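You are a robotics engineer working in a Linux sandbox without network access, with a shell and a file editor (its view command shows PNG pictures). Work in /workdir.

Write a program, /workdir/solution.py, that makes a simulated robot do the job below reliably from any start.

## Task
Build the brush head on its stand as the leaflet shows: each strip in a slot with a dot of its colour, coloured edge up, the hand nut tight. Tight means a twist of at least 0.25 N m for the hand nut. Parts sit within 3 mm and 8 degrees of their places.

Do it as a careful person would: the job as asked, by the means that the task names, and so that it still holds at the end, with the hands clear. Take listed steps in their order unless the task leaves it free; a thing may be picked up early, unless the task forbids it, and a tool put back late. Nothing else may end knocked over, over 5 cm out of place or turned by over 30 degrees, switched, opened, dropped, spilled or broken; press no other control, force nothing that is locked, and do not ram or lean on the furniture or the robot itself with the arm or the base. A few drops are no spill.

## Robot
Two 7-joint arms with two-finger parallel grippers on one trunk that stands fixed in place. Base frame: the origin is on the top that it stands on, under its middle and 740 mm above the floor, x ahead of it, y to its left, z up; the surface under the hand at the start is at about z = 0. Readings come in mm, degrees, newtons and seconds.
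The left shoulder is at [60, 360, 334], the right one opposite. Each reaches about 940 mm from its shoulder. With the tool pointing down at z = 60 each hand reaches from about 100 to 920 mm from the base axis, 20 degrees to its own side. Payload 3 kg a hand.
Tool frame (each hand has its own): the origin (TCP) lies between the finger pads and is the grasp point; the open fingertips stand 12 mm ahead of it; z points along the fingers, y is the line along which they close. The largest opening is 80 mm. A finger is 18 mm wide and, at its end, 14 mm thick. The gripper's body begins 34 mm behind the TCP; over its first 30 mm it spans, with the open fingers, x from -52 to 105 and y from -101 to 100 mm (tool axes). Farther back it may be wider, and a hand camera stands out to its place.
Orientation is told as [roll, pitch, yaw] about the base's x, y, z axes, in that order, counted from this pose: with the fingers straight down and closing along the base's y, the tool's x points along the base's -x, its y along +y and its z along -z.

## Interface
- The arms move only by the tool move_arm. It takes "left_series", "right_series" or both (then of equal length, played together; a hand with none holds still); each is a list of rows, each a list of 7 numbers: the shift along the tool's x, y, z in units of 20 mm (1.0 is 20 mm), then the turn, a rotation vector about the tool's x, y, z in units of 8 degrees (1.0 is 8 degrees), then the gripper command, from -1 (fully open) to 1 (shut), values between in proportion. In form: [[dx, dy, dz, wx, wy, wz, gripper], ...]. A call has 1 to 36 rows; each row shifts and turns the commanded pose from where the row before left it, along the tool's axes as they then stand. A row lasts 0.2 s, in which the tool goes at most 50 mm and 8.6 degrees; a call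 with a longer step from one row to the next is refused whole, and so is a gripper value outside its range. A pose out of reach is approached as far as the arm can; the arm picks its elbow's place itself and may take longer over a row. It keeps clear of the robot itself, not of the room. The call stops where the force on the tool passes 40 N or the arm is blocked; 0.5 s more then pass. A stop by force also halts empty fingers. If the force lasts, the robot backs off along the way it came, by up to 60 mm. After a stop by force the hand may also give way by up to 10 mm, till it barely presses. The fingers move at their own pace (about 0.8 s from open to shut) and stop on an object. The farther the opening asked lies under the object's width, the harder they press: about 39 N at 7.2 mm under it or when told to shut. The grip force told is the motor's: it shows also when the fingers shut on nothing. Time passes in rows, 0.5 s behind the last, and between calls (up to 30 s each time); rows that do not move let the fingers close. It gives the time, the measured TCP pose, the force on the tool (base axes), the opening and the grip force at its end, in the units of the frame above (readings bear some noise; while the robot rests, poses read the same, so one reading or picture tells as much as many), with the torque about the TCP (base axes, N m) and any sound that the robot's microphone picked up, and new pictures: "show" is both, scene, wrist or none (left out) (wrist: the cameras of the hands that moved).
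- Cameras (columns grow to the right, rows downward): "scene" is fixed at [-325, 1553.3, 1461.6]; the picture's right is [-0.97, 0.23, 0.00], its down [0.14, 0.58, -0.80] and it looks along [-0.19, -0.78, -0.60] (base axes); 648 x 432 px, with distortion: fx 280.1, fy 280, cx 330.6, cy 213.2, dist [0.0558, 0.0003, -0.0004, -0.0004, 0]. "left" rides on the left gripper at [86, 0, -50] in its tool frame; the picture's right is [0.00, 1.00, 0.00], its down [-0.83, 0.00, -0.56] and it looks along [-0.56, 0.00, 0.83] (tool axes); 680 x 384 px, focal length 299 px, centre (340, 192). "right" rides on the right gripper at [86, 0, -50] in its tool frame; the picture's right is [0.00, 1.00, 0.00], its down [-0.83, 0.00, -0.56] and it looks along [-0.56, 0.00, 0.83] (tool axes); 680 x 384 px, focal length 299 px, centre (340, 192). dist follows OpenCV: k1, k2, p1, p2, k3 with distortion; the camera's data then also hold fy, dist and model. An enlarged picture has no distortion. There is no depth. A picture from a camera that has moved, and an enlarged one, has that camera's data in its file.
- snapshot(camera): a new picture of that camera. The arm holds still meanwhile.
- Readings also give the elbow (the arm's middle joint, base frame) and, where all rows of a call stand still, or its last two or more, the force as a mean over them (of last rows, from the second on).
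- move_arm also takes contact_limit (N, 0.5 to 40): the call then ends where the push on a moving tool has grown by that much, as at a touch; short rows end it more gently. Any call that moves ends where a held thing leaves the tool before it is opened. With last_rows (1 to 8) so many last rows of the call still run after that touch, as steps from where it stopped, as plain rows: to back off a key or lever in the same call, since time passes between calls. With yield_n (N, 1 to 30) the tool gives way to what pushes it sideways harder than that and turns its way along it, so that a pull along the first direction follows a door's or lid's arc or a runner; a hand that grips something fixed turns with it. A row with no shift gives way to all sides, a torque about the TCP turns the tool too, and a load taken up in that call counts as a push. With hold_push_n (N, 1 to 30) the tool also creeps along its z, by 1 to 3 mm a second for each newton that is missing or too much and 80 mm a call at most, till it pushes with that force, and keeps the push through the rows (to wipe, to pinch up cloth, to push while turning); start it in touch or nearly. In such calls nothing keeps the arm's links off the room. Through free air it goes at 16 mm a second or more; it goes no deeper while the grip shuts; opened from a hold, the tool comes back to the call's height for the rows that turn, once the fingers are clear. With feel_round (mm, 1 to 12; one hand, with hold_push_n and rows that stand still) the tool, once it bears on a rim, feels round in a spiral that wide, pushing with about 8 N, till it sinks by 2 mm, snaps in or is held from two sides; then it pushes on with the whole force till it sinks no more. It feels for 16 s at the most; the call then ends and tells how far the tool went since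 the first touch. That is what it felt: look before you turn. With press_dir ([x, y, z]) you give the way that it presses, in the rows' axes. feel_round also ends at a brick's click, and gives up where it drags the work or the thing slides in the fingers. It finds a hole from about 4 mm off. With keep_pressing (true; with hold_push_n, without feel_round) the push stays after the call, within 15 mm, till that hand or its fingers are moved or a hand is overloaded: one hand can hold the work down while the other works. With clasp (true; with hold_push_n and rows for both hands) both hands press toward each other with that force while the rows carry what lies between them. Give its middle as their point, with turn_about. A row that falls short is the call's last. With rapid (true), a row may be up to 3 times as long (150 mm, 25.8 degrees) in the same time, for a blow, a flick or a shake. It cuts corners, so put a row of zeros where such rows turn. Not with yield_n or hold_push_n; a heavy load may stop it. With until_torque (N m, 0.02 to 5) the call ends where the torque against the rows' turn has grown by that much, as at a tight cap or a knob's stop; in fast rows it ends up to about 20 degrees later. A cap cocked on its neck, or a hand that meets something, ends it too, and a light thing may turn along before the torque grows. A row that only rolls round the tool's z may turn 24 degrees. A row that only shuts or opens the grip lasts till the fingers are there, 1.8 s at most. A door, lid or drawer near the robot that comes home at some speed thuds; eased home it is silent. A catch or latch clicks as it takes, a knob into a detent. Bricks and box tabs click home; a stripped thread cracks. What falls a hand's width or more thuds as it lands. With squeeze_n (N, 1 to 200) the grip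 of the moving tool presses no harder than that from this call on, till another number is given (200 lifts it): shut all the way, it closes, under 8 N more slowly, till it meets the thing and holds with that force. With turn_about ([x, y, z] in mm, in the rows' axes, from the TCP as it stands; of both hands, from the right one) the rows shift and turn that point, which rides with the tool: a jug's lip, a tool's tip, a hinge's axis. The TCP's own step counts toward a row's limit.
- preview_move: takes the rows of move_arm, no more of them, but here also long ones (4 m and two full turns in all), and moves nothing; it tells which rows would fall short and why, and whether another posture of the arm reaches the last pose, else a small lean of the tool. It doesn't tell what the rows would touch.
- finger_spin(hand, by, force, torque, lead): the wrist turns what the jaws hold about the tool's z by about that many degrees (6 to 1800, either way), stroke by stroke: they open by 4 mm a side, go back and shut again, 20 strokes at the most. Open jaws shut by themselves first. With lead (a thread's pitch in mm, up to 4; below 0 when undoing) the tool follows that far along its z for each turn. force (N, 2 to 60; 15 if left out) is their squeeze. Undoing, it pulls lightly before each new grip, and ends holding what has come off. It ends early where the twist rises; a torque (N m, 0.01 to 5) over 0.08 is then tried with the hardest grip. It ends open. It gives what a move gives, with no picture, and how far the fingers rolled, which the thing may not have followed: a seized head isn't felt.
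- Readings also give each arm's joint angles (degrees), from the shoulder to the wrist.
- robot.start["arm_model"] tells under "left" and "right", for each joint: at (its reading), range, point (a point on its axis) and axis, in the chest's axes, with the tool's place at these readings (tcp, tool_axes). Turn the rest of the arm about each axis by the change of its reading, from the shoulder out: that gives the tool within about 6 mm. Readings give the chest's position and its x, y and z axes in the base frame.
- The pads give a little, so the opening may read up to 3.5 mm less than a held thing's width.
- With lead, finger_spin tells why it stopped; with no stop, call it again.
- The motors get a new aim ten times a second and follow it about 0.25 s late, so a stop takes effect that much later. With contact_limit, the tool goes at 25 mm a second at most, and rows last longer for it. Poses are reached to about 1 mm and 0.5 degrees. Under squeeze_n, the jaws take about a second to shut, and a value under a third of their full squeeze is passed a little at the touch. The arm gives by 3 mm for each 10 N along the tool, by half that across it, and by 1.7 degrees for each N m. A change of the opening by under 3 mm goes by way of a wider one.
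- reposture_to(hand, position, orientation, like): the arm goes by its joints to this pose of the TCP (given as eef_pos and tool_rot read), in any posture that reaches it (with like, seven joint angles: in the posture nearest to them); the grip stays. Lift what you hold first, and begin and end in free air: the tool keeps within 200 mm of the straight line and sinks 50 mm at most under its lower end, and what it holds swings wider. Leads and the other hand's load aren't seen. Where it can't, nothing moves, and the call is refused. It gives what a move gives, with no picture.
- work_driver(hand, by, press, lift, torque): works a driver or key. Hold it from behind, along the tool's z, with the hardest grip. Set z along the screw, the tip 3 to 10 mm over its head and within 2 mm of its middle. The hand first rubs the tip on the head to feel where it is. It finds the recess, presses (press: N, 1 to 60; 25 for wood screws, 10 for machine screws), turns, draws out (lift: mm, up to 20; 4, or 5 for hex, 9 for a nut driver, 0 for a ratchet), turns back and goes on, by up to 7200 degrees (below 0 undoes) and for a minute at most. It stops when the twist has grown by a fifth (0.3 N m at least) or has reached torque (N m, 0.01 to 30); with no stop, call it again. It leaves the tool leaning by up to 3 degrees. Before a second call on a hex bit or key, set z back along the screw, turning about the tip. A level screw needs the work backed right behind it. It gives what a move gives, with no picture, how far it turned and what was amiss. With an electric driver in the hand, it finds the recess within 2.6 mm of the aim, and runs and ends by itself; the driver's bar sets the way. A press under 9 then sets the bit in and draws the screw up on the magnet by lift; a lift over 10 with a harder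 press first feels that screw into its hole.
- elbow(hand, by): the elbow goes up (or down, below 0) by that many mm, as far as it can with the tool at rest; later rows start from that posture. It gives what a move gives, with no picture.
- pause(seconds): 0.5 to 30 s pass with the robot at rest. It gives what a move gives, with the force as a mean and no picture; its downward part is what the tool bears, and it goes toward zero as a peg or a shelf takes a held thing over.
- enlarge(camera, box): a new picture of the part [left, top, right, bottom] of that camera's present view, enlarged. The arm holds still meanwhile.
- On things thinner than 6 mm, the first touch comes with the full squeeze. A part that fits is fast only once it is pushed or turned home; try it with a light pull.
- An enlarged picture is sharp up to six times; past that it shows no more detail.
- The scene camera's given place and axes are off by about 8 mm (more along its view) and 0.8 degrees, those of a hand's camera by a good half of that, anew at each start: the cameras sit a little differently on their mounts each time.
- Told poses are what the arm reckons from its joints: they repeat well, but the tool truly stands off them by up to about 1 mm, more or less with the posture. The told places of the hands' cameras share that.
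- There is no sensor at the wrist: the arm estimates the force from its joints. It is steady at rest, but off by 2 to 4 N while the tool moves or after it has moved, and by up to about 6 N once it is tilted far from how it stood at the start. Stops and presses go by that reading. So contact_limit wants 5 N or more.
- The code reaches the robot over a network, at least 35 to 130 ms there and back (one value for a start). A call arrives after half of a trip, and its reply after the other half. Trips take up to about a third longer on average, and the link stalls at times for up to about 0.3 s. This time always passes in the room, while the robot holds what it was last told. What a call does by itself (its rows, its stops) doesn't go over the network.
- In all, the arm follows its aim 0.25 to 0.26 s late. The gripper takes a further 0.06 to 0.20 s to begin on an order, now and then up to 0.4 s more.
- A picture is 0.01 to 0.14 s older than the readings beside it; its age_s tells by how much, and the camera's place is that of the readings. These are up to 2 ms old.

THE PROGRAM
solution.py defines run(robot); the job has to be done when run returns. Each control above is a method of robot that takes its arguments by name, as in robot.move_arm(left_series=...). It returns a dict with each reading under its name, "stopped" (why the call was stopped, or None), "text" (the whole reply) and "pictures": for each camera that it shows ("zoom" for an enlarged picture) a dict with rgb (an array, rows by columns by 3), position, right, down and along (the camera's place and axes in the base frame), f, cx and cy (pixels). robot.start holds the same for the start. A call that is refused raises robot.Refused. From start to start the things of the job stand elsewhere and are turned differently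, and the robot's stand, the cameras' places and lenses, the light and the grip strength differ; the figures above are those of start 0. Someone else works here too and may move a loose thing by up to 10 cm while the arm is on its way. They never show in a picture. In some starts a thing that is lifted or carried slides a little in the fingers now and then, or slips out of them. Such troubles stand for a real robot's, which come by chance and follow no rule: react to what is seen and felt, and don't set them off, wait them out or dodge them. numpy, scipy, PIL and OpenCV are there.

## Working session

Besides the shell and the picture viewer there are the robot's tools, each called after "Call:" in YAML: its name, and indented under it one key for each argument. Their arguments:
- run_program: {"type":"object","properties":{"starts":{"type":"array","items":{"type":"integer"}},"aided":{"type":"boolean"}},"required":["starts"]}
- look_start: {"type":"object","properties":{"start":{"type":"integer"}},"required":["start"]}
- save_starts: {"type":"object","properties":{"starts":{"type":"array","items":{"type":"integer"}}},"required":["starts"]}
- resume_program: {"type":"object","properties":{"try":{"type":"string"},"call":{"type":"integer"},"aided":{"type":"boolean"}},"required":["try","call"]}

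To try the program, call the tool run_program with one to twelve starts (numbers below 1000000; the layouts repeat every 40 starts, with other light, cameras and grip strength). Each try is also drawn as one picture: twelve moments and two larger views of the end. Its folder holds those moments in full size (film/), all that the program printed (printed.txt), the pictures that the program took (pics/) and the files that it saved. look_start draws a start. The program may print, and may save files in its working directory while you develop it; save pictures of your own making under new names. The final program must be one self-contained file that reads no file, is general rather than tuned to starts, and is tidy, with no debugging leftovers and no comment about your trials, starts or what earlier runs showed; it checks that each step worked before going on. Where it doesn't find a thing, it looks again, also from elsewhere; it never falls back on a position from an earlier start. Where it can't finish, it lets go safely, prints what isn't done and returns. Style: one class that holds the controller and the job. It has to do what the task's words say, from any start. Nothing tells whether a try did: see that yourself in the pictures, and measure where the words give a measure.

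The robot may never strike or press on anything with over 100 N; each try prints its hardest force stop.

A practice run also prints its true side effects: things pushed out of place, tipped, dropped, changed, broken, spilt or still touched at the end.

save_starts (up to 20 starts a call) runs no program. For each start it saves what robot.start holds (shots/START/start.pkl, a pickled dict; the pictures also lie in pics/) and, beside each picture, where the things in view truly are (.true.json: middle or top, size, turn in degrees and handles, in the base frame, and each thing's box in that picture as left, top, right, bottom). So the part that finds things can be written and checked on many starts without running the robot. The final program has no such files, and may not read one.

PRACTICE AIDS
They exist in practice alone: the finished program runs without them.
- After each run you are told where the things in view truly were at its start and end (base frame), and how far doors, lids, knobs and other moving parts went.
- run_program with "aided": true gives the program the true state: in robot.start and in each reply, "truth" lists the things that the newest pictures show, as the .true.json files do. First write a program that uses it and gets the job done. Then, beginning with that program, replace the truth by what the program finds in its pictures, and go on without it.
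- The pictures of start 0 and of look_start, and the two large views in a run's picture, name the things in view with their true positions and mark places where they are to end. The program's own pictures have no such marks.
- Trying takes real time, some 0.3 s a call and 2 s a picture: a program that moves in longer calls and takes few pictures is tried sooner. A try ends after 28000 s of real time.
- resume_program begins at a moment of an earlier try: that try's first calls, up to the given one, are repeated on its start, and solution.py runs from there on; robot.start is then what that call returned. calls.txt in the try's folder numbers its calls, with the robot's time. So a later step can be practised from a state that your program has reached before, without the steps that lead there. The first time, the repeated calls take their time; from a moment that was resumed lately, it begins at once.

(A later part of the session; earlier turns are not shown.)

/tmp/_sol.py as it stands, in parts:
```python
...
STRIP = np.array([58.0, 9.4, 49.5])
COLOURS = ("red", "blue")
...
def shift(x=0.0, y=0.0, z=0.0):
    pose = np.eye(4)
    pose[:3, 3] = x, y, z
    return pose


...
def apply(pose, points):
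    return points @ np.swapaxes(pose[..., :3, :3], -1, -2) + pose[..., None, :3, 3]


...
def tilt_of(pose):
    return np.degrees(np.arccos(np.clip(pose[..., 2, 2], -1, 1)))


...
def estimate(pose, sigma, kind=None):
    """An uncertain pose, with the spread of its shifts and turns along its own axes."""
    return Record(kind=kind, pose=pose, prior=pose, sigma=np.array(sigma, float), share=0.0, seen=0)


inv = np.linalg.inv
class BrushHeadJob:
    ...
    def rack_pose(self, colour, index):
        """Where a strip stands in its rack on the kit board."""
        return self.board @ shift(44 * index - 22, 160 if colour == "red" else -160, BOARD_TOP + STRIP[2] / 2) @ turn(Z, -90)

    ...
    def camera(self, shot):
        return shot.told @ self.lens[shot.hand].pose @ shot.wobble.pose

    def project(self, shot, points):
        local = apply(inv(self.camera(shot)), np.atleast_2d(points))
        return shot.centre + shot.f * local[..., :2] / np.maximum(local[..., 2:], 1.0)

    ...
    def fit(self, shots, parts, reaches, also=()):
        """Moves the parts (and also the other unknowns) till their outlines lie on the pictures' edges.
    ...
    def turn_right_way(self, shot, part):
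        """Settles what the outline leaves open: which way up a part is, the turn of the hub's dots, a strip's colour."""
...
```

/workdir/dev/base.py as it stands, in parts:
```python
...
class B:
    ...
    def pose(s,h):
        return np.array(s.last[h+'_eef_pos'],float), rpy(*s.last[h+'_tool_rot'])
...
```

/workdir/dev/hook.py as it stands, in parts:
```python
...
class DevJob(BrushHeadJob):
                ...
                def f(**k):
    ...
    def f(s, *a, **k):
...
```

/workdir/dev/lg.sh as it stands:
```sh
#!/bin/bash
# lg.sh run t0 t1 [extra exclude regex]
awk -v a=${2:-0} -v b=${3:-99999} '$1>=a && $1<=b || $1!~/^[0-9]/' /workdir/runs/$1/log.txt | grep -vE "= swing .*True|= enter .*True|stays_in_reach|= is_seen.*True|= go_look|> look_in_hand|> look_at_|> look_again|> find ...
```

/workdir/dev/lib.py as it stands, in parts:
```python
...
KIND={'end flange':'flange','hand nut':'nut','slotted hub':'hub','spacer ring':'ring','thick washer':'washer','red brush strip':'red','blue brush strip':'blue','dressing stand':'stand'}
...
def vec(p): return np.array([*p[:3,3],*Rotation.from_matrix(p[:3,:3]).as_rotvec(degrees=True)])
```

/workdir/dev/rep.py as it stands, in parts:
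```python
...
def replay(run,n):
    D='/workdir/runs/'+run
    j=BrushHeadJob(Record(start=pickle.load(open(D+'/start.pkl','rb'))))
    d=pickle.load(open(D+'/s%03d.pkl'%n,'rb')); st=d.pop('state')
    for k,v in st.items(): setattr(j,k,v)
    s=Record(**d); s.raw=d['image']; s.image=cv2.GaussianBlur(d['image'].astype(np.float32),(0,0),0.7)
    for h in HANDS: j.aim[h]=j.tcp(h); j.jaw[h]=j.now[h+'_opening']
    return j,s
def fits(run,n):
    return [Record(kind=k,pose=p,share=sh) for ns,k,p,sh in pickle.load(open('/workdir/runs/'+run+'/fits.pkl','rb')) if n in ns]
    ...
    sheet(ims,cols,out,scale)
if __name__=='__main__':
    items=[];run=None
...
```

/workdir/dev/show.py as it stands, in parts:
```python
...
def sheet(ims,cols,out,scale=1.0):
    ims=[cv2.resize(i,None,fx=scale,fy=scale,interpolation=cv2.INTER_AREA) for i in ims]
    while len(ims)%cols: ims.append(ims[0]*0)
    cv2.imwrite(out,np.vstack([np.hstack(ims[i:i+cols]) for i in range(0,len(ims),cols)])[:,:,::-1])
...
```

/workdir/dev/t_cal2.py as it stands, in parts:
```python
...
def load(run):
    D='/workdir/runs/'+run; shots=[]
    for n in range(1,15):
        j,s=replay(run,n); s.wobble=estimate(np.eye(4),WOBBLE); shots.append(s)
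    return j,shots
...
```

```bash
cd /workdir && FIT="|xxxx" W=170 dev/lg.sh 022_start35 1240 1246 | tail -14; FIT="|xxxx" W=170 dev/lg.sh 022_start8 845 846 | head -14; FIT="|xxxx" W=170 dev/lg.sh 022_start38 940 957 | grep -E "fit|exam" | cut -c1-120 | tail -22
```

```text
1245.7 820 fit [186] <red [241.8 208 12.5] t72 y-90 s0.79/89> d [0.8 -9.1 -1.7 0.1 -0.5 -0.4] err [-1.2 0 -4.5] t90
1245.7 820 fit [186] <red [250.1 207.2 28.5] t22 y-91 s0.68/101> d [0.3 1.3 -6.6 -2.2 -0.3 1.2] err [7.1 -0.8 11.5] t90
1245.7 820 fit [186] <red [249 207.3 21.3] t27 y-94 s0.56/101> d [1 5.2 -11 -0.9 -1.4 -2.1] err [6 -0.7 4.3] t90
1245.7 820 fit [186] <red [248.5 201.5 34.4] t18 y-81 s0.34/89> d [4.4 0.3 -0.1 0 -11.2 -3.4] err [5.5 -6.5 17.4] t90
1245.7 820 fit [186] <red [245.3 206.9 27.2] t88 y-90 s0.70/65> d [1 -5.2 1.6 -10.2 0.2 -4.3] err [2.3 -1.1 10.2] t90
1245.7 820 fit [186] <red [244.2 209.8 37.2] t75 y-94 s0.50/119> d [0.5 -0.7 -0.6 0.8 1.8 -0.5] err [1.2 1.8 20.2] t90
1245.7 820 fit [186] <red [242.1 207.5 16.7] t90 y-89 s0.69/65> d [0.3 -0 -0.3 0 0.5 -0 ] err [-0.9 -0.5 -0.3] t90
1245.7 820 < examine -> <red [241.8 208.2 13.7] t92 y-90 s0.98/65>
1245.7 820 < search -> True
1245.7 820 = plan_fetch <red [241.8 208.2 13.7] t92 y-90 s0.98/65> -> ()
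1245.7 820 > shift_part <red [241.8 208.2 13.7] t92 y-90 s0.98/65>
1245.7 820 = plan_shift <red [241.8 208.2 13.7] t92 y-90 s0.98/65> -> ()
1245.7 820 = plan_drag <red [241.8 208.2 13.7] t92 y-90 s0.98/65> -> (<way right c-31 [109.5 75.4 30.3] lean0 yaw135>,<way left c-21 [160.2 142.8 32.8] lean32 yaw-45>)
1245.7 820 > drag <red [241.8 208.2 13.7] t92 y-90 s0.98/65> <way right c-31 [109.5 75.4 30.3] lean0 yaw135>
 845.4 527 > examine red [198 172 30.] 0
 845.4 528 fit [124] <red [231.5 166.4 39 ] t111 y-31 s0.36/112> d [-8.3 11.5 -7.8 1 15.7 24.7] err [13.5 -6.6 20 ] t90
 845.4 528 fit [124] <red [228 187.9 27.2] t74 y3 s0.44/48> d [3 2.3 3.3 0.8 -9.8 3.8] err [10 14.9 8.2] t90
 845.4 528 fit [124] <red [230.3 186.9 35.7] t112 y15 s0.42/70> d [-5.1 -1.4 -6.7 -4.4 15.5 -3.1] err [12.3 13.9 16.7] t90
 845.4 528 fit [124] <red [229.5 168.2 26.4] t71 y-27 s0.39/119> d [4.2 -10.3 5 0.4 -13.1 -19.8] err [11.5 -4.8 7.4] t90
 845.4 528 fit [124] <red [224.8 173.2 16.8] t83 y180 s0.72/65> d [-1 -0.2 0.1 -1.1 1.8 -18.3] err [6.8 0.2 -2.2] t90
 845.4 528 fit [124] <red [228.5 173.6 33 ] t106 y-177 s0.64/48> d [1.1 0.1 -4.6 0.3 -9.9 -0.7] err [10.5 0.6 14 ] t90
 845.4 528 fit [124] <red [227.9 173.8 31 ] t75 y-176 s0.64/48> d [-0.8 -0.3 3.8 0.1 8.7 1.1] err [9.9 0.8 12 ] t90
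 845.4 528 fit [124] <red [225.1 172.7 12.5] t79 y-179 s0.61/83> d [-0.1 4.6 0.7 -5.3 -0.5 -3.4] err [7.1 -0.3 -6.5] t90
 845.4 528 fit [124] <red [224.7 172.9 16.4] t90 y180 s0.66/65> d [-0 -0.3 0.3 -0 0.3 -0 ] err [6.7 -0.1 -2.6] t90
 845.4 528 < examine -> <red [224.7 172.9 16.4] t90 y180 s0.66/65>
 845.4 528 > examine washer [247.6 133.8 22 ]
 845.4 529 fit [125] <washer [247.3 133.8 21.1] t3 y-0 s1.00/64> d [-0.3 -0.1 -0.8 -3 6.1 -0.5] err [-0.7 0.8 -0.9] t0
 845.4 529 fit [125] <washer [247.8 133.3 16.4] t3 y-176 s1.00/64> d [-0.1 -0.6 2.5 2.6 -14.9 3.2] err [-0.2 0.3 -5.6] t0
 942.1 680 fit [126] <red [215.9 -185 23.5] t6 y135 s0.38/54> d [-2.3 -0.3 -3.4 -0.3 5 -1.5] err [12.9 12 9.5] t66
 942.1 680 fit [126] <red [205.5 -194.1 11 ] t84 y131 s0.66/65> d [0 6.1 1.1 -0.1 2.7 -1.3] err [2.5 2.9 -3 ] t66
 942.1 680 fit [126] <red [203.6 -195.7 11.8] t61 y130 s0.85/101> d [-0.1 -5.8 -3.6 3 1.8 -3.8] err [0.6 1.3 -2.2] t66
 942.1 680 fit [126] <red [203.5 -195.5 9.3] t62 y130 s0.89/101> d [-0.8 -2.3 -0.9 -4.4 2.2 -3.1] err [0.5 1.5 -4.7] t66
 942.1 680 fit [126] <red [209.5 -203.6 37.9] t100 y2 s0.44/108> d [-11.1 -7.7 -5 -0.6 9.6 -16 ] err [6.5 -6.6 23.9] t66
 942.1 680 fit [126] <red [207 -200.8 32.7] t87 y21 s0.59/71> d [-4.8 4.4 1.4 -1.8 -3.1 8.8] err [4 -3.8 18.7] t66
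 942.1 680 fit [126] <red [223.5 -199.3 44.3] t40 y125 s0.32/119> d [-3.9 0.6 2.8 -0.2 2.1 1.3] err [20.5 -2.3 30.3] t66
 942.1 680 fit [126] <red [207 -192.6 15.5] t55 y129 s0.66/101> d [0.3 2.6 -2.8 -2.6 -2.1 -0.3] err [4 4.4 1.5] t66
 942.1 680 < examine -> <red [203.5 -195.5 9.3] t62 y130 s0.89/101>
 956.5 687 fit [127] <red [204.3 -195.9 11.4] t59 y131 s0.76/101> d [-0.8 1.6 1.3 -2.1 1.9 -1.3] err [1.3 1.1 -2.6] t66
 956.5 687 fit [127] <red [206.8 -194.5 22 ] t71 y131 s0.45/101> d [-1.3 10.4 -2.5 25.1 3.1 0.7] err [3.8 2.5 8 ] t66
 956.5 687 fit [127] <red [232.3 -184.2 25.8] t42 y153 s0.49/81> d [-0.3 0.4 0.5 0.9 1.2 2.4] err [29.3 12.8 11.8] t66
 956.5 687 fit [127] <red [220.3 -185 15.3] t28 y132 s0.57/74> d [0.8 1.1 -1.6 1.4 -2.3 1.9] err [17.3 12 1.3] t66
 956.5 687 fit [127] <red [216.6 -163.9 33.9] t66 y85 s0.39/84> d [12.9 -0.6 7 -4.4 -1.9 -0.4] err [13.6 33.1 19.9] t66
 956.5 687 fit [127] <red [219.5 -166.9 22.5] t35 y109 s0.32/117> d [1.5 -0 0.6 0.6 -2.7 0.5] err [16.5 30.1 8.5] t66
 956.5 687 fit [127] <red [221.6 -161.7 30.8] t60 y80 s0.29/84> d [8.7 0 3.4 1.2 0.1 0.4] err [18.6 35.3 16.8] t66
 956.5 687 fit [127] <red [211.1 -176.1 26.5] t56 y113 s0.41/87> d [0.6 4 1 8.9 -3.8 1.4] err [8.1 20.9 12.5] t66
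 956.5 687 fit [127] <red [219.9 -179.6 17.4] t25 y116 s0.33/84> d [0.6 -0.5 1.4 -1 -1 0.9] err [16.9 17.4 3.4] t66
```

```bash
cd /workdir/dev && python3 rep.py 022_start35 186 186l 022_start8 124 125n 022_start38 126 127
```

```text
(no output)
```

View /workdir/pics/m1.png

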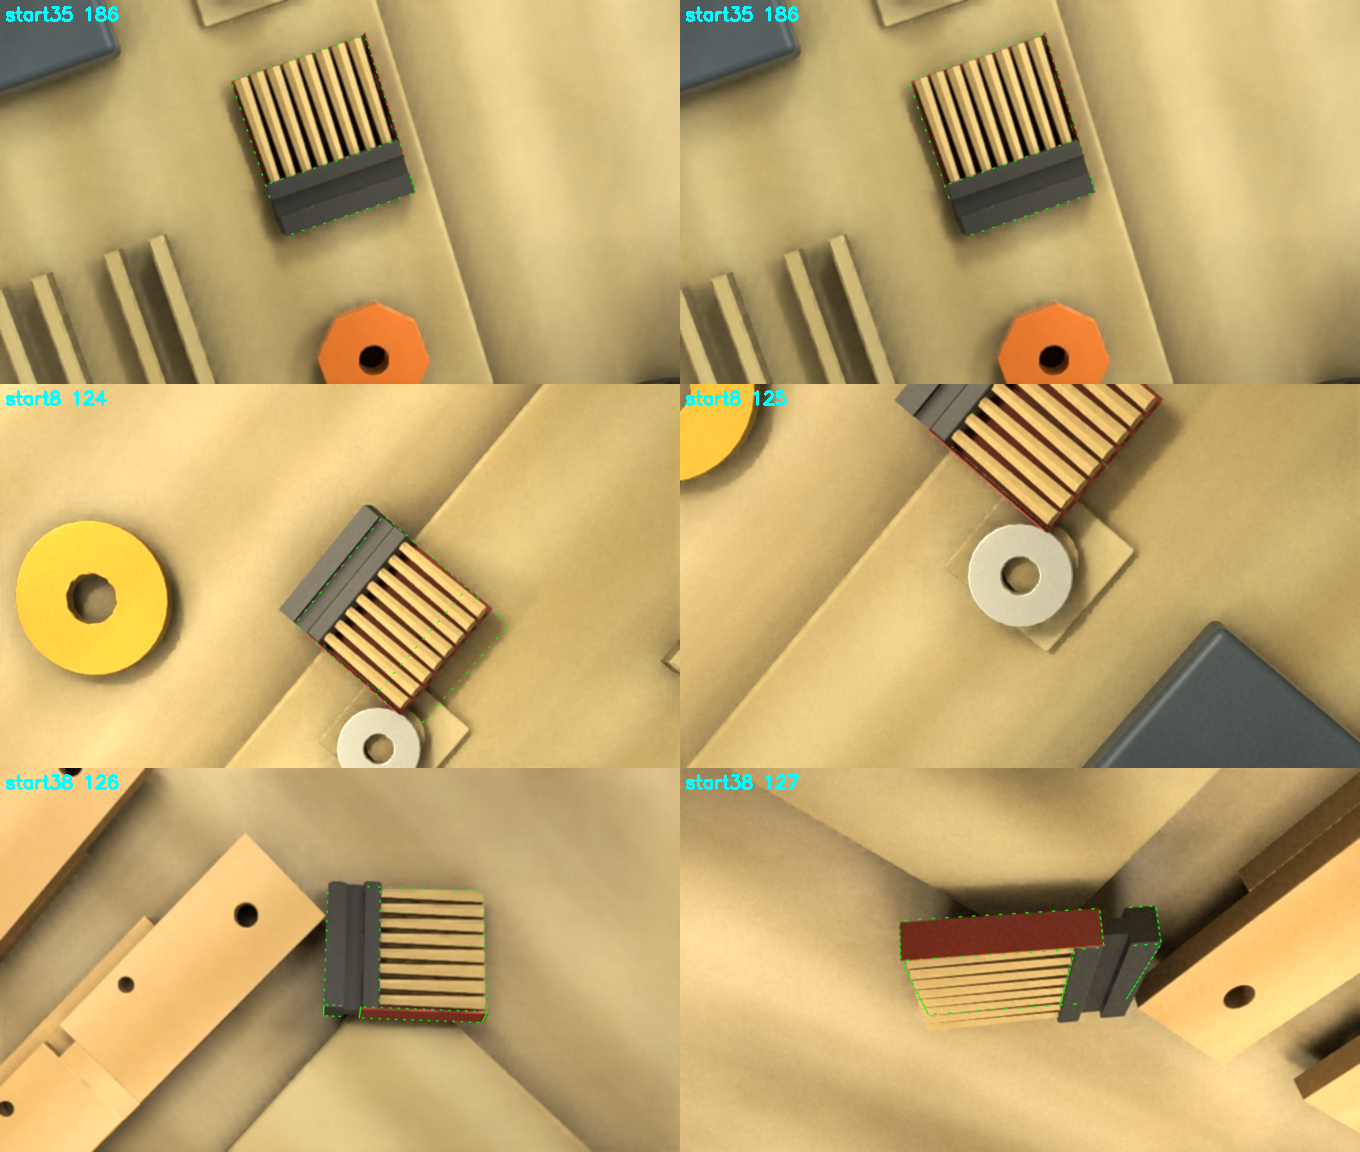

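```bash
cd /workdir && for n in 23 18 1; do echo == $n; W=170 dev/lg.sh 022_start$n 0 9999 "plan_mount|swing|= holds|= enter|is_seen|examine -> None|shift_part|plan_fetch|< drag" | awk '/> do_step/{buf=""} {buf=buf"\n"$0} END{print buf}' | sed -E 's/\(the readings.*one//' | head -44; done
```

```text
== 23

2790.1 1973 > do_step washer
2790.1 1973 > pick <washer [340.1 151 14 ] t0 y-2 s1.00/64> <way right c9 [340.1 151 26.3] lean6 yaw58>
2800.4 1980 < look_again -> True
2803.9 1982 = move right [340.1 150.7 26.4] 4 -> True ([340.4, 150.8, 26.1], [-0.3, -2.7, 1.4])
2807.2 1985 = move right [340.1 150.7 62.4] 5 -> True ([340.3, 150.7, 62.6], [-0.1, -4.2, -0.1])
2808.8 1987 < pick -> True
2808.8 1987 > mount_held washer
2808.8 1988 < look_in_hand -> True [0.8 -0.1 -11.1 2.6 -4.8 -61.5]
2808.8 1989 ! reposture_to stopped (right hand): the held thing left the tool; the commanded pose is now the measured one ['heard: thud'] [349.5, 227.6, 224.4] [0.6, -2.7
2819.0 1995 < mount_held -> False
2819.0 1995 > search washer 1 [340.8 346.8 218.5]
2830.2 2002 < examine -> <washer [344.3 176.7 14 ] t0 y1 s1.00/64>
2830.2 2002 < search -> True
2830.2 2002 > pick <washer [344.3 176.7 14 ] t0 y1 s1.00/64> <way right c9 [344.3 176.7 26.3] lean6 yaw76>
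2839.9 2009 < look_again -> True
2843.6 2011 = move right [345.2 175.3 26.6] 4 -> True ([345.4, 174.8, 25.6], [-0.5, -3.1, 1.6])
2847.2 2014 = move right [345.2 175.3 62.6] 5 -> True ([344.8, 174.2, 61.8], [0.0, -3.4, 0.8])
2848.8 2016 < pick -> True
2848.8 2016 > mount_held washer
2848.8 2017 < look_in_hand -> True [0.9 -0.1 -10.2 3.4 -4.6 -72.5]
2848.8 2018 ! reposture_to stopped (right hand): the held thing left the tool; the commanded pose is now the measured one ['heard: thud'] [351.5, 299.1, 225.6] [0.9, -2.9
2858.3 2024 < mount_held -> False
2858.3 2024 > search washer 1 [348.4 342.4 219.3]
2869.3 2031 < examine -> <washer [352.7 254 16.4] t4 y4 s0.88/49>
2869.3 2031 < search -> True
2869.3 2031 = plan_shift <washer [352.7 254 16.4] t4 y4 s0.88/49> -> ()
2869.3 2031 = plan_drag <washer [352.7 254 16.4] t4 y4 s0.88/49> -> (<way right c-23 [294.6 158.1 31.1] lean0 yaw90>,<way left c-16 [298.7 138.4 33.4] lean20 yaw120>)
2869.3 2031 > drag <washer [352.7 254 16.4] t4 y4 s0.88/49> <way right c-23 [294.6 158.1 31.1] lean0 yaw90>
2890.2 2037 ! move_arm stopped in row 7 (right hand): the force on the tool changed by as much as was asked; the commanded pose now lies on the row's line, as far along a
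2892.1 2037 = move right [294.2 248.1 26.1] 2 -> False ([292.6, 247.7, 33.8], [-1.7, -3.7, 1.3])
2896.3 2038 = move right [294.6 158.1 33.8] 5 -> False ([294.6, 159.8, 24.0], [-1.6, 0.2, 8.2])
2898.8 2040 > search washer 1 [352.7 254 16.4]
3305.6 2339 < search -> False
3305.6 2339 > search washer 1 [364.1 381.4 11.7]
3752.9 2658 < search -> False
3752.9 2658 > withdraw
3756.6 2659 < withdraw -> None
== 18

1614.4 1065 > do_step nut
1614.4 1065 > pick <nut [195.9 62.6 11.1] t18 y-89 s1.00/69> <way right c5 [193.5 62.6 18.7] lean18 yaw-179>
1620.2 1071 < look_again -> True
1623.8 1073 = move right [192.8 62.2 18.4] 4 -> True ([193.0, 61.8, 18.4], [-3.4, -3.2, -1.4])
1627.8 1076 = move right [192.8 62.2 54.4] 5 -> True ([192.4, 61.6, 54.1], [-4.3, -3.9, -1.4])
1629.6 1078 < pick -> True
1629.6 1078 > mount_held nut
1630.5 1080 INJECT nut [192.8 62.2 215 ]
1635.2 1084 INJECTED False
1635.2 1084 < mount_held -> False
1635.2 1084 > search nut 1 [194.7 61.9 206.9]
1641.5 1090 < examine -> <nut [215.9 65.9 12.3] t90 y89 s0.79/60>
1641.5 1090 < search -> True
1641.5 1090 = plan_shift <nut [215.9 65.9 12.3] t90 y89 s0.79/60> -> ()
1641.5 1090 = plan_drag <nut [215.9 65.9 12.3] t90 y89 s0.79/60> -> (<way right c-22 [180.5 32.5 35.1] lean0 yaw0>,<way left c-22 [192.7 34.1 35.1] lean0 yaw15>)
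1641.5 1090 > drag <nut [215.9 65.9 12.3] t90 y89 s0.79/60> <way right c-22 [180.5 32.5 35.1] lean0 yaw0>
1652.9 1094 ! move_arm stopped in row 7 (right hand): the force on the tool passed its limit at 40 N (the readings are from after the stop); the commanded pose is now the
1655.3 1094 = move right [223.8 7.4 47.1] 25 -> False ([223.6, 9.2, 62.1], [-3.1, -5.6, 4.7])
1655.3 1094 = plan_shift <nut [215.9 65.9 12.3] t90 y89 s0.79/60> -> ()
1655.3 1094 = plan_drag <nut [215.9 65.9 12.3] t90 y89 s0.79/60> -> (<way right c-22 [180.5 32.5 35.1] lean0 yaw0>,<way left c-22 [192.7 34.1 35.1] lean0 yaw15>)
1655.3 1094 > drag <nut [215.9 65.9 12.3] t90 y89 s0.79/60> <way right c-22 [180.5 32.5 35.1] lean0 yaw0>
1666.4 1100 ! move_arm stopped in row 7 (right hand): the force on the tool passed its limit at 40 N (the readings are from after the stop); the commanded pose is now the
1668.7 1100 = move right [223.8 7.4 47.1] 25 -> False ([224.3, 7.8, 62.4], [-3.1, -5.1, 1.8])
1668.7 1100 = plan_shift <nut [215.9 65.9 12.3] t90 y89 s0.79/60> -> ()
1668.7 1100 = plan_drag <nut [215.9 65.9 12.3] t90 y89 s0.79/60> -> (<way right c-22 [180.5 32.5 35.1] lean0 yaw0>,<way left c-22 [192.7 34.1 35.1] lean0 yaw15>)
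1668.7 1100 > drag <nut [215.9 65.9 12.3] t90 y89 s0.79/60> <way right c-22 [180.5 32.5 35.1] lean0 yaw0>
1679.3 1106 ! move_arm stopped in row 7 (right hand): the force on the tool passed its limit at 40 N (the readings are from after the stop); the commanded pose is now the
1681.5 1106 = move right [223.8 7.4 47.1] 25 -> False ([223.8, 7.8, 62.0], [-4.3, -4.3, 1.4])
1681.5 1106 = plan_shift <nut [215.9 65.9 12.3] t90 y89 s0.79/60> -> ()
1681.5 1106 = plan_drag <nut [215.9 65.9 12.3] t90 y89 s0.79/60> -> (<way right c-22 [180.5 32.5 35.1] lean0 yaw0>,<way left c-22 [192.7 34.1 35.1] lean0 yaw15>)
1681.5 1106 > drag <nut [215.9 65.9 12.3] t90 y89 s0.79/60> <way right c-22 [180.5 32.5 35.1] lean0 yaw0>
1692.1 1112 ! move_arm stopped in row 7 (right hand): the force on the tool passed its limit at 40 N (the readings are from after the stop); the commanded pose is now the
1694.5 1112 = move right [223.8 7.4 47.1] 25 -> False ([224.1, 8.6, 62.1], [-3.7, -4.7, 2.3])
1694.5 1112 = plan_shift <nut [215.9 65.9 12.3] t90 y89 s0.79/60> -> ()
1694.5 1112 = plan_drag <nut [215.9 65.9 12.3] t90 y89 s0.79/60> -> (<way right c-22 [180.5 32.5 35.1] lean0 yaw0>,<way left c-22 [192.7 34.1 35.1] lean0 yaw15>)
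1694.5 1112 > drag <nut [215.9 65.9 12.3] t90 y89 s0.79/60> <way right c-22 [180.5 32.5 35.1] lean0 yaw0>
1705.5 1118 ! move_arm stopped in row 7 (right hand): the force on the tool passed its limit at 40 N (the readings are from after the stop); the commanded pose is now the
1707.8 1118 = move right [223.8 7.4 47.1] 25 -> False ([224.1, 8.6, 61.9], [-2.2, -6.4, 3.7])
1707.8 1118 = plan_shift <nut [215.9 65.9 12.3] t90 y89 s0.79/60> -> ()
1707.8 1118 = plan_drag <nut [215.9 65.9 12.3] t90 y89 s0.79/60> -> (<way right c-22 [180.5 32.5 35.1] lean0 yaw0>,<way left c-22 [192.7 34.1 35.1] lean0 yaw15>)
1707.8 1118 > drag <nut [215.9 65.9 12.3] t90 y89 s0.79/60> <way right c-22 [180.5 32.5 35.1] lean0 yaw0>
1718.5 1124 ! move_arm stopped in row 7 (right hand): the force on the tool passed its limit at 40 N (the readings are from after the stop); the commanded pose is now the
1720.8 1124 = move right [223.8 7.4 47.1] 25 -> False ([223.9, 7.8, 61.7], [-2.2, -5.1, 3.1])
== 1

1604.2 1041 > do_step nut
1604.2 1041 > pick <nut [164.5 -101.4 8.6] t0 y-173 s1.00/64> <way left c0 [164.5 -101.4 16.6] lean0 yaw-83>
1614.4 1048 < look_again -> True
1618.1 1050 = move left [164.4 -102.4 16.2] 4 -> True ([164.6, -102.4, 16.0], [-1.1, -0.5, 0.2])
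1622.0 1053 = move left [164.4 -102.4 52.2] 5 -> True ([164.5, -102.5, 52.2], [-0.1, 0.8, 0.3])
1623.7 1055 < pick -> True
1623.7 1055 > mount_held nut
1624.7 1057 INJECT nut [240.9 -27 230 ]
1624.7 1058 ! move_arm None ['heard: thud'] [241.1, -27.4, 230.0] [0.0, -0.7, 0.9] 43.9
1630.4 1061 INJECTED False
1630.4 1061 < mount_held -> False
1630.4 1061 > search nut 1 [241 -27.6 222.2]
1707.3 1116 REFUSED reposture_to it found no way there; nothing moved
1739.5 1132 < search -> False
1739.5 1132 > search nut 1 [365 95.3 12.1]
1849.5 1201 < search -> False
1849.5 1201 > withdraw
1853.8 1202 < withdraw -> None
```

```bash
cd /workdir/dev && python3 - <<'E'
from rep import *
import os
D='/workdir/runs/022_start23'
N=max(int(f[1:4]) for f in os.listdir(D) if f.startswith('s') and f[1:4].isdigit())
last=None
for n in range(N-260,N+1):
    d=pickle.load(open(D+'/s%03d.pkl'%n,'rb'))
    w=[t['centre'] for t in d['truth'] if t['name']=='thick washer']
    if w and w!=last: print(n,d['state']['now']['t'],w); last=w
print(N)
E
grep -n "fit \[" ../runs/022_start23/log.txt | awk '$2>2865 && $2<2915' | cut -c1-130 | grep -o "fit \[[0-9]*\]" | uniq
```

```text
477 2303.0 [[340.0, 152.0, 14.0]]
522 2808.8 [[340.0, 151.0, 203.0]]
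523 2827.2 [[345.0, 176.0, 14.0]]
526 2848.8 [[345.0, 175.0, 203.0]]
527 2866.7 [[355.0, 254.0, 26.0]]
529 2898.8 [[339.0, 221.0, 26.0]]
737
```

```bash
cd /workdir/dev && python3 rep.py 022_start23 528 529n 530n 531n 533n 535n
```

```text
(no output)
```

View /workdir/pics/m1.png

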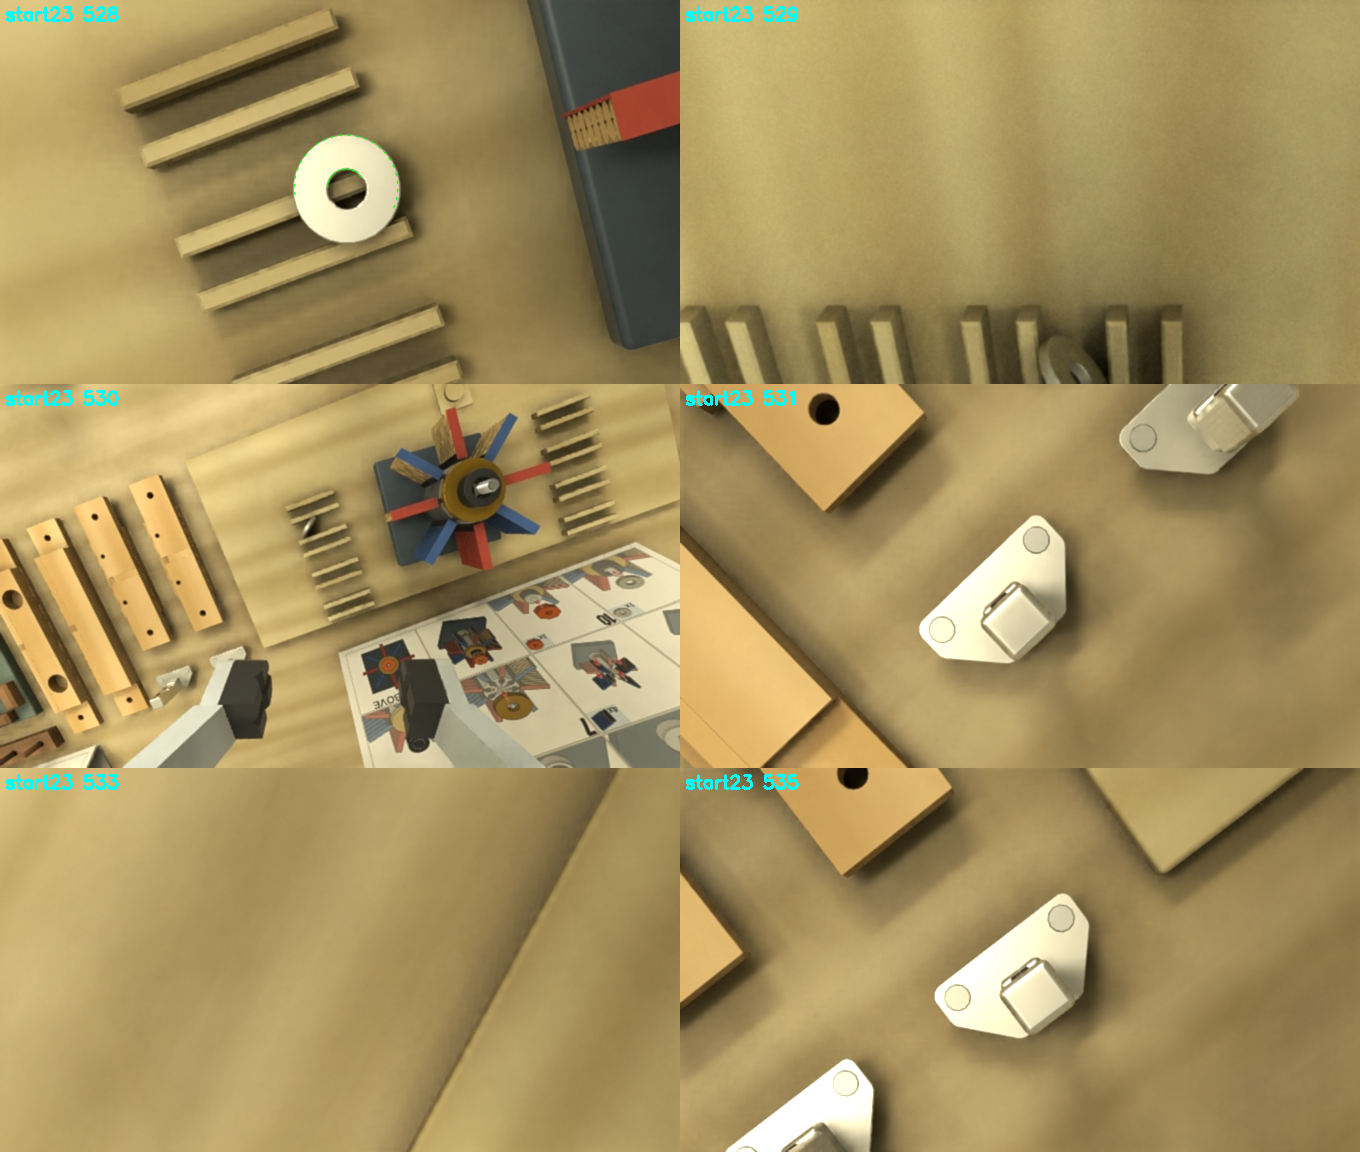

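```bash
cd /workdir/dev && cat > t_rect.py <<'E'
from rep import *
def rectify(j,s,pose,axis,level,lo,hi,k=10):
    u=np.arange(lo[0],hi[0],1/k); v=np.arange(lo[1],hi[1],1/k); U,V=np.meshgrid(u,v)
    P=np.insert(np.stack([U,V],-1),axis,level,-1)
    px=j.project(s,apply(pose,P.reshape(-1,3))).astype(np.float32).reshape(*U.shape,2)
    im=cv2.remap(np.clip(s.raw*1.15,0,255).astype(np.uint8),px[...,0],px[...,1],cv2.INTER_CUBIC)
    for a in range(int(np.ceil(lo[0]/5))*5,int(hi[0]),5):
        x=int((a-lo[0])*k); cv2.line(im,(x,0),(x,12),(0,255,0),1); cv2.putText(im,str(a),(x-8,24),0,0.35,(0,255,0),1)
    for a in range(int(np.ceil(lo[1]/5))*5,int(hi[1]),5):
        y=int((a-lo[1])*k); cv2.line(im,(0,y),(12,y),(0,255,0),1); cv2.putText(im,str(a),(14,y+4),0,0.35,(0,255,0),1)
    return im
if __name__=='__main__':
    ims=[]
    j,s=replay('022_start35',186); F=fits('022_start35',186); p=F[-1].pose
    ims.append(rectify(j,s,p,1,4.6 if p[2,1]>0 else -4.6,(-35,-30),(35,30)))
    for run,ns in (('022_start10',(134,135,138,136)),('022_start38',(126,127))):
        j,s=replay(run,ns[0]); S=[replay(run,n)[1] for n in ns]; j.loose=[q for q in j.loose if q.kind not in COLOURS]
        F=[f for n in ns for f in fits(run,n)]; best=[]
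        for f in F:
            e=estimate(f.pose,(6,6,6,12,12,12),f.kind); j.fit(S,[e],(4,3,2,1.2,0.7)); best.append(e)
        e=max(best,key=lambda e:e.share*e.seen**.2); j.turn_right_way(S[0],e); print(run,vec(e.pose),tilt_of(e.pose),e.share,[t for t in s.truth if KIND.get(t['name'])==e.kind and np.linalg.norm(e.pose[:3,3]-t['centre'])<20])
        for s in S[:2]:
            c=(inv(e.pose)@j.camera(s))[:3,3]; print(c)
            ims.append(rectify(j,s,e.pose,1,4.6,(-35,-30),(35,30)) if c[1]/np.linalg.norm(c)>0.5 else np.vstack([rectify(j,s,e.pose,2,24.75*np.sign(c[2]),(-35,-10),(35,10)),np.zeros((400,700,3),np.uint8)]))
    j,s=replay('022_start10',136); 
    sheet(ims,2,'/workdir/pics/m1.png',1.0)
E
python3 t_rect.py
```

```text
022_start10 [301.91 -31.63  35.06 129.69 -90.41 -20.92] 154.58096191853326 0.5396766 [{'name': 'blue brush strip', 'centre': [302.0, -32.0, 36.0], 'size': [58.0, 9.0, 49.0], 'yaw': -71.0, 'tilt': 155, 'foot_top_z': [12.0, 61.0]}]
[ -34.67  195.73 -197.67]
[  54.64   52.68 -148.03]
022_start38 [ 203.64 -195.88   12.17   30.8    68.97  114.6 ] 61.660575589935675 0.79151314 [{'name': 'red brush strip', 'centre': [203.0, -197.0, 14.0], 'size': [58.0, 9.0, 49.0], 'yaw': 130.0, 'tilt': 66, 'foot_top_z': [0.0, 28.0]}]
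[-33.94 269.64 149.04]
[ 11.56  58.12 161.3 ]
```

View /workdir/pics/m1.png

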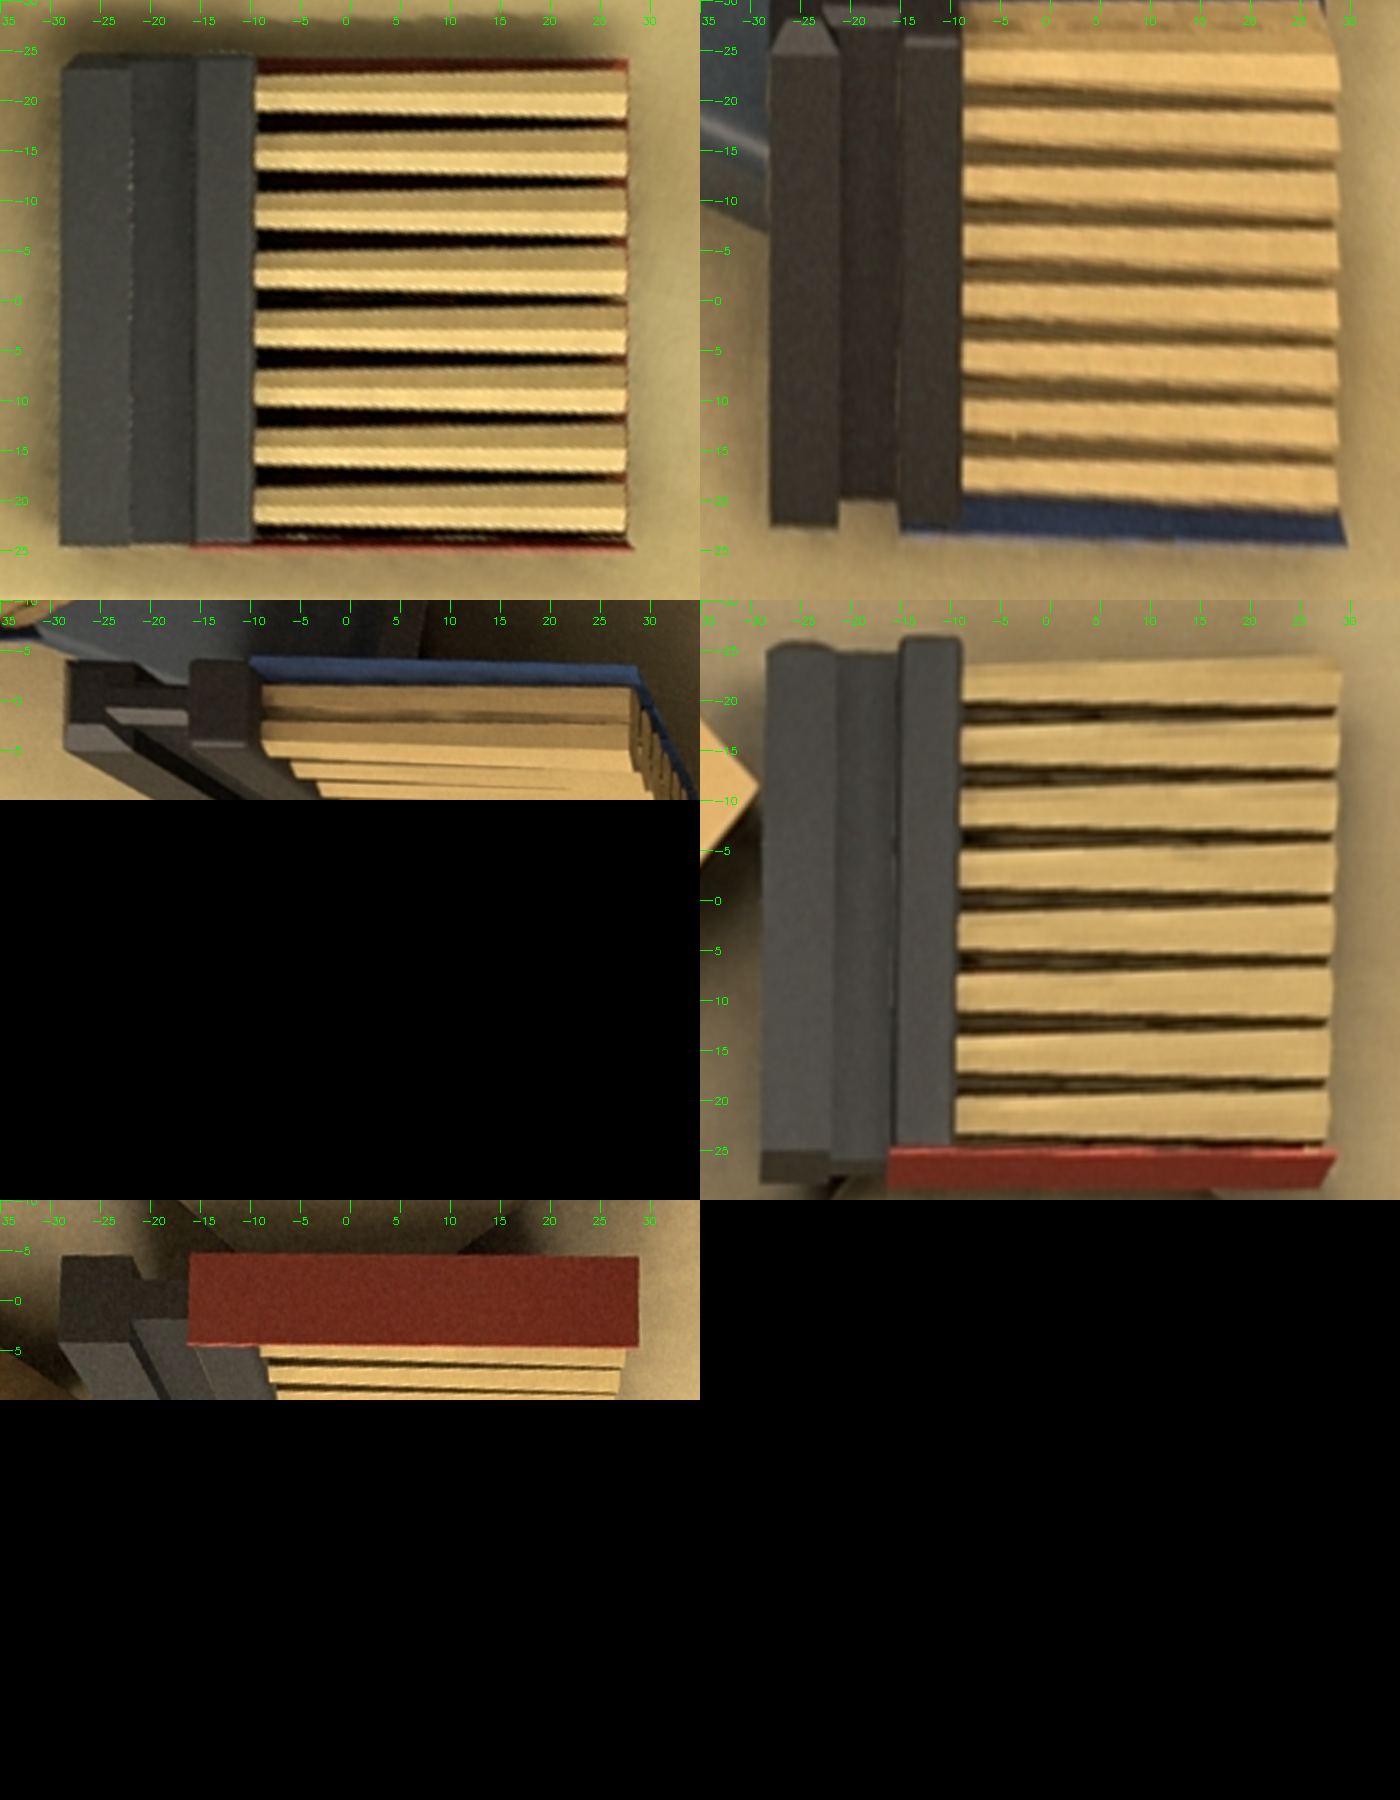

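```bash
cd /workdir && cp -r src /tmp/src_022 && cd dev && cat > t_rack.py <<'E'
from t_rect import *
j,s=replay('022_start23',528); ims=[]
for h in (12,22,24):
    ims.append(rectify(j,s,j.rack_pose('blue',0)@shift(z=-STRIP[2]/2-12),2,h,(-40,-25),(40,65),k=6))
j,s=replay('022_start10',134); 
for h in (12,22,24):
    ims.append(rectify(j,s,j.rack_pose('blue',0)@shift(z=-STRIP[2]/2-12),2,h,(-40,-25),(40,65),k=6))
sheet(ims,3,'/workdir/pics/m1.png',1.0)
E
python3 t_rack.py
```

```text
(no output)
```

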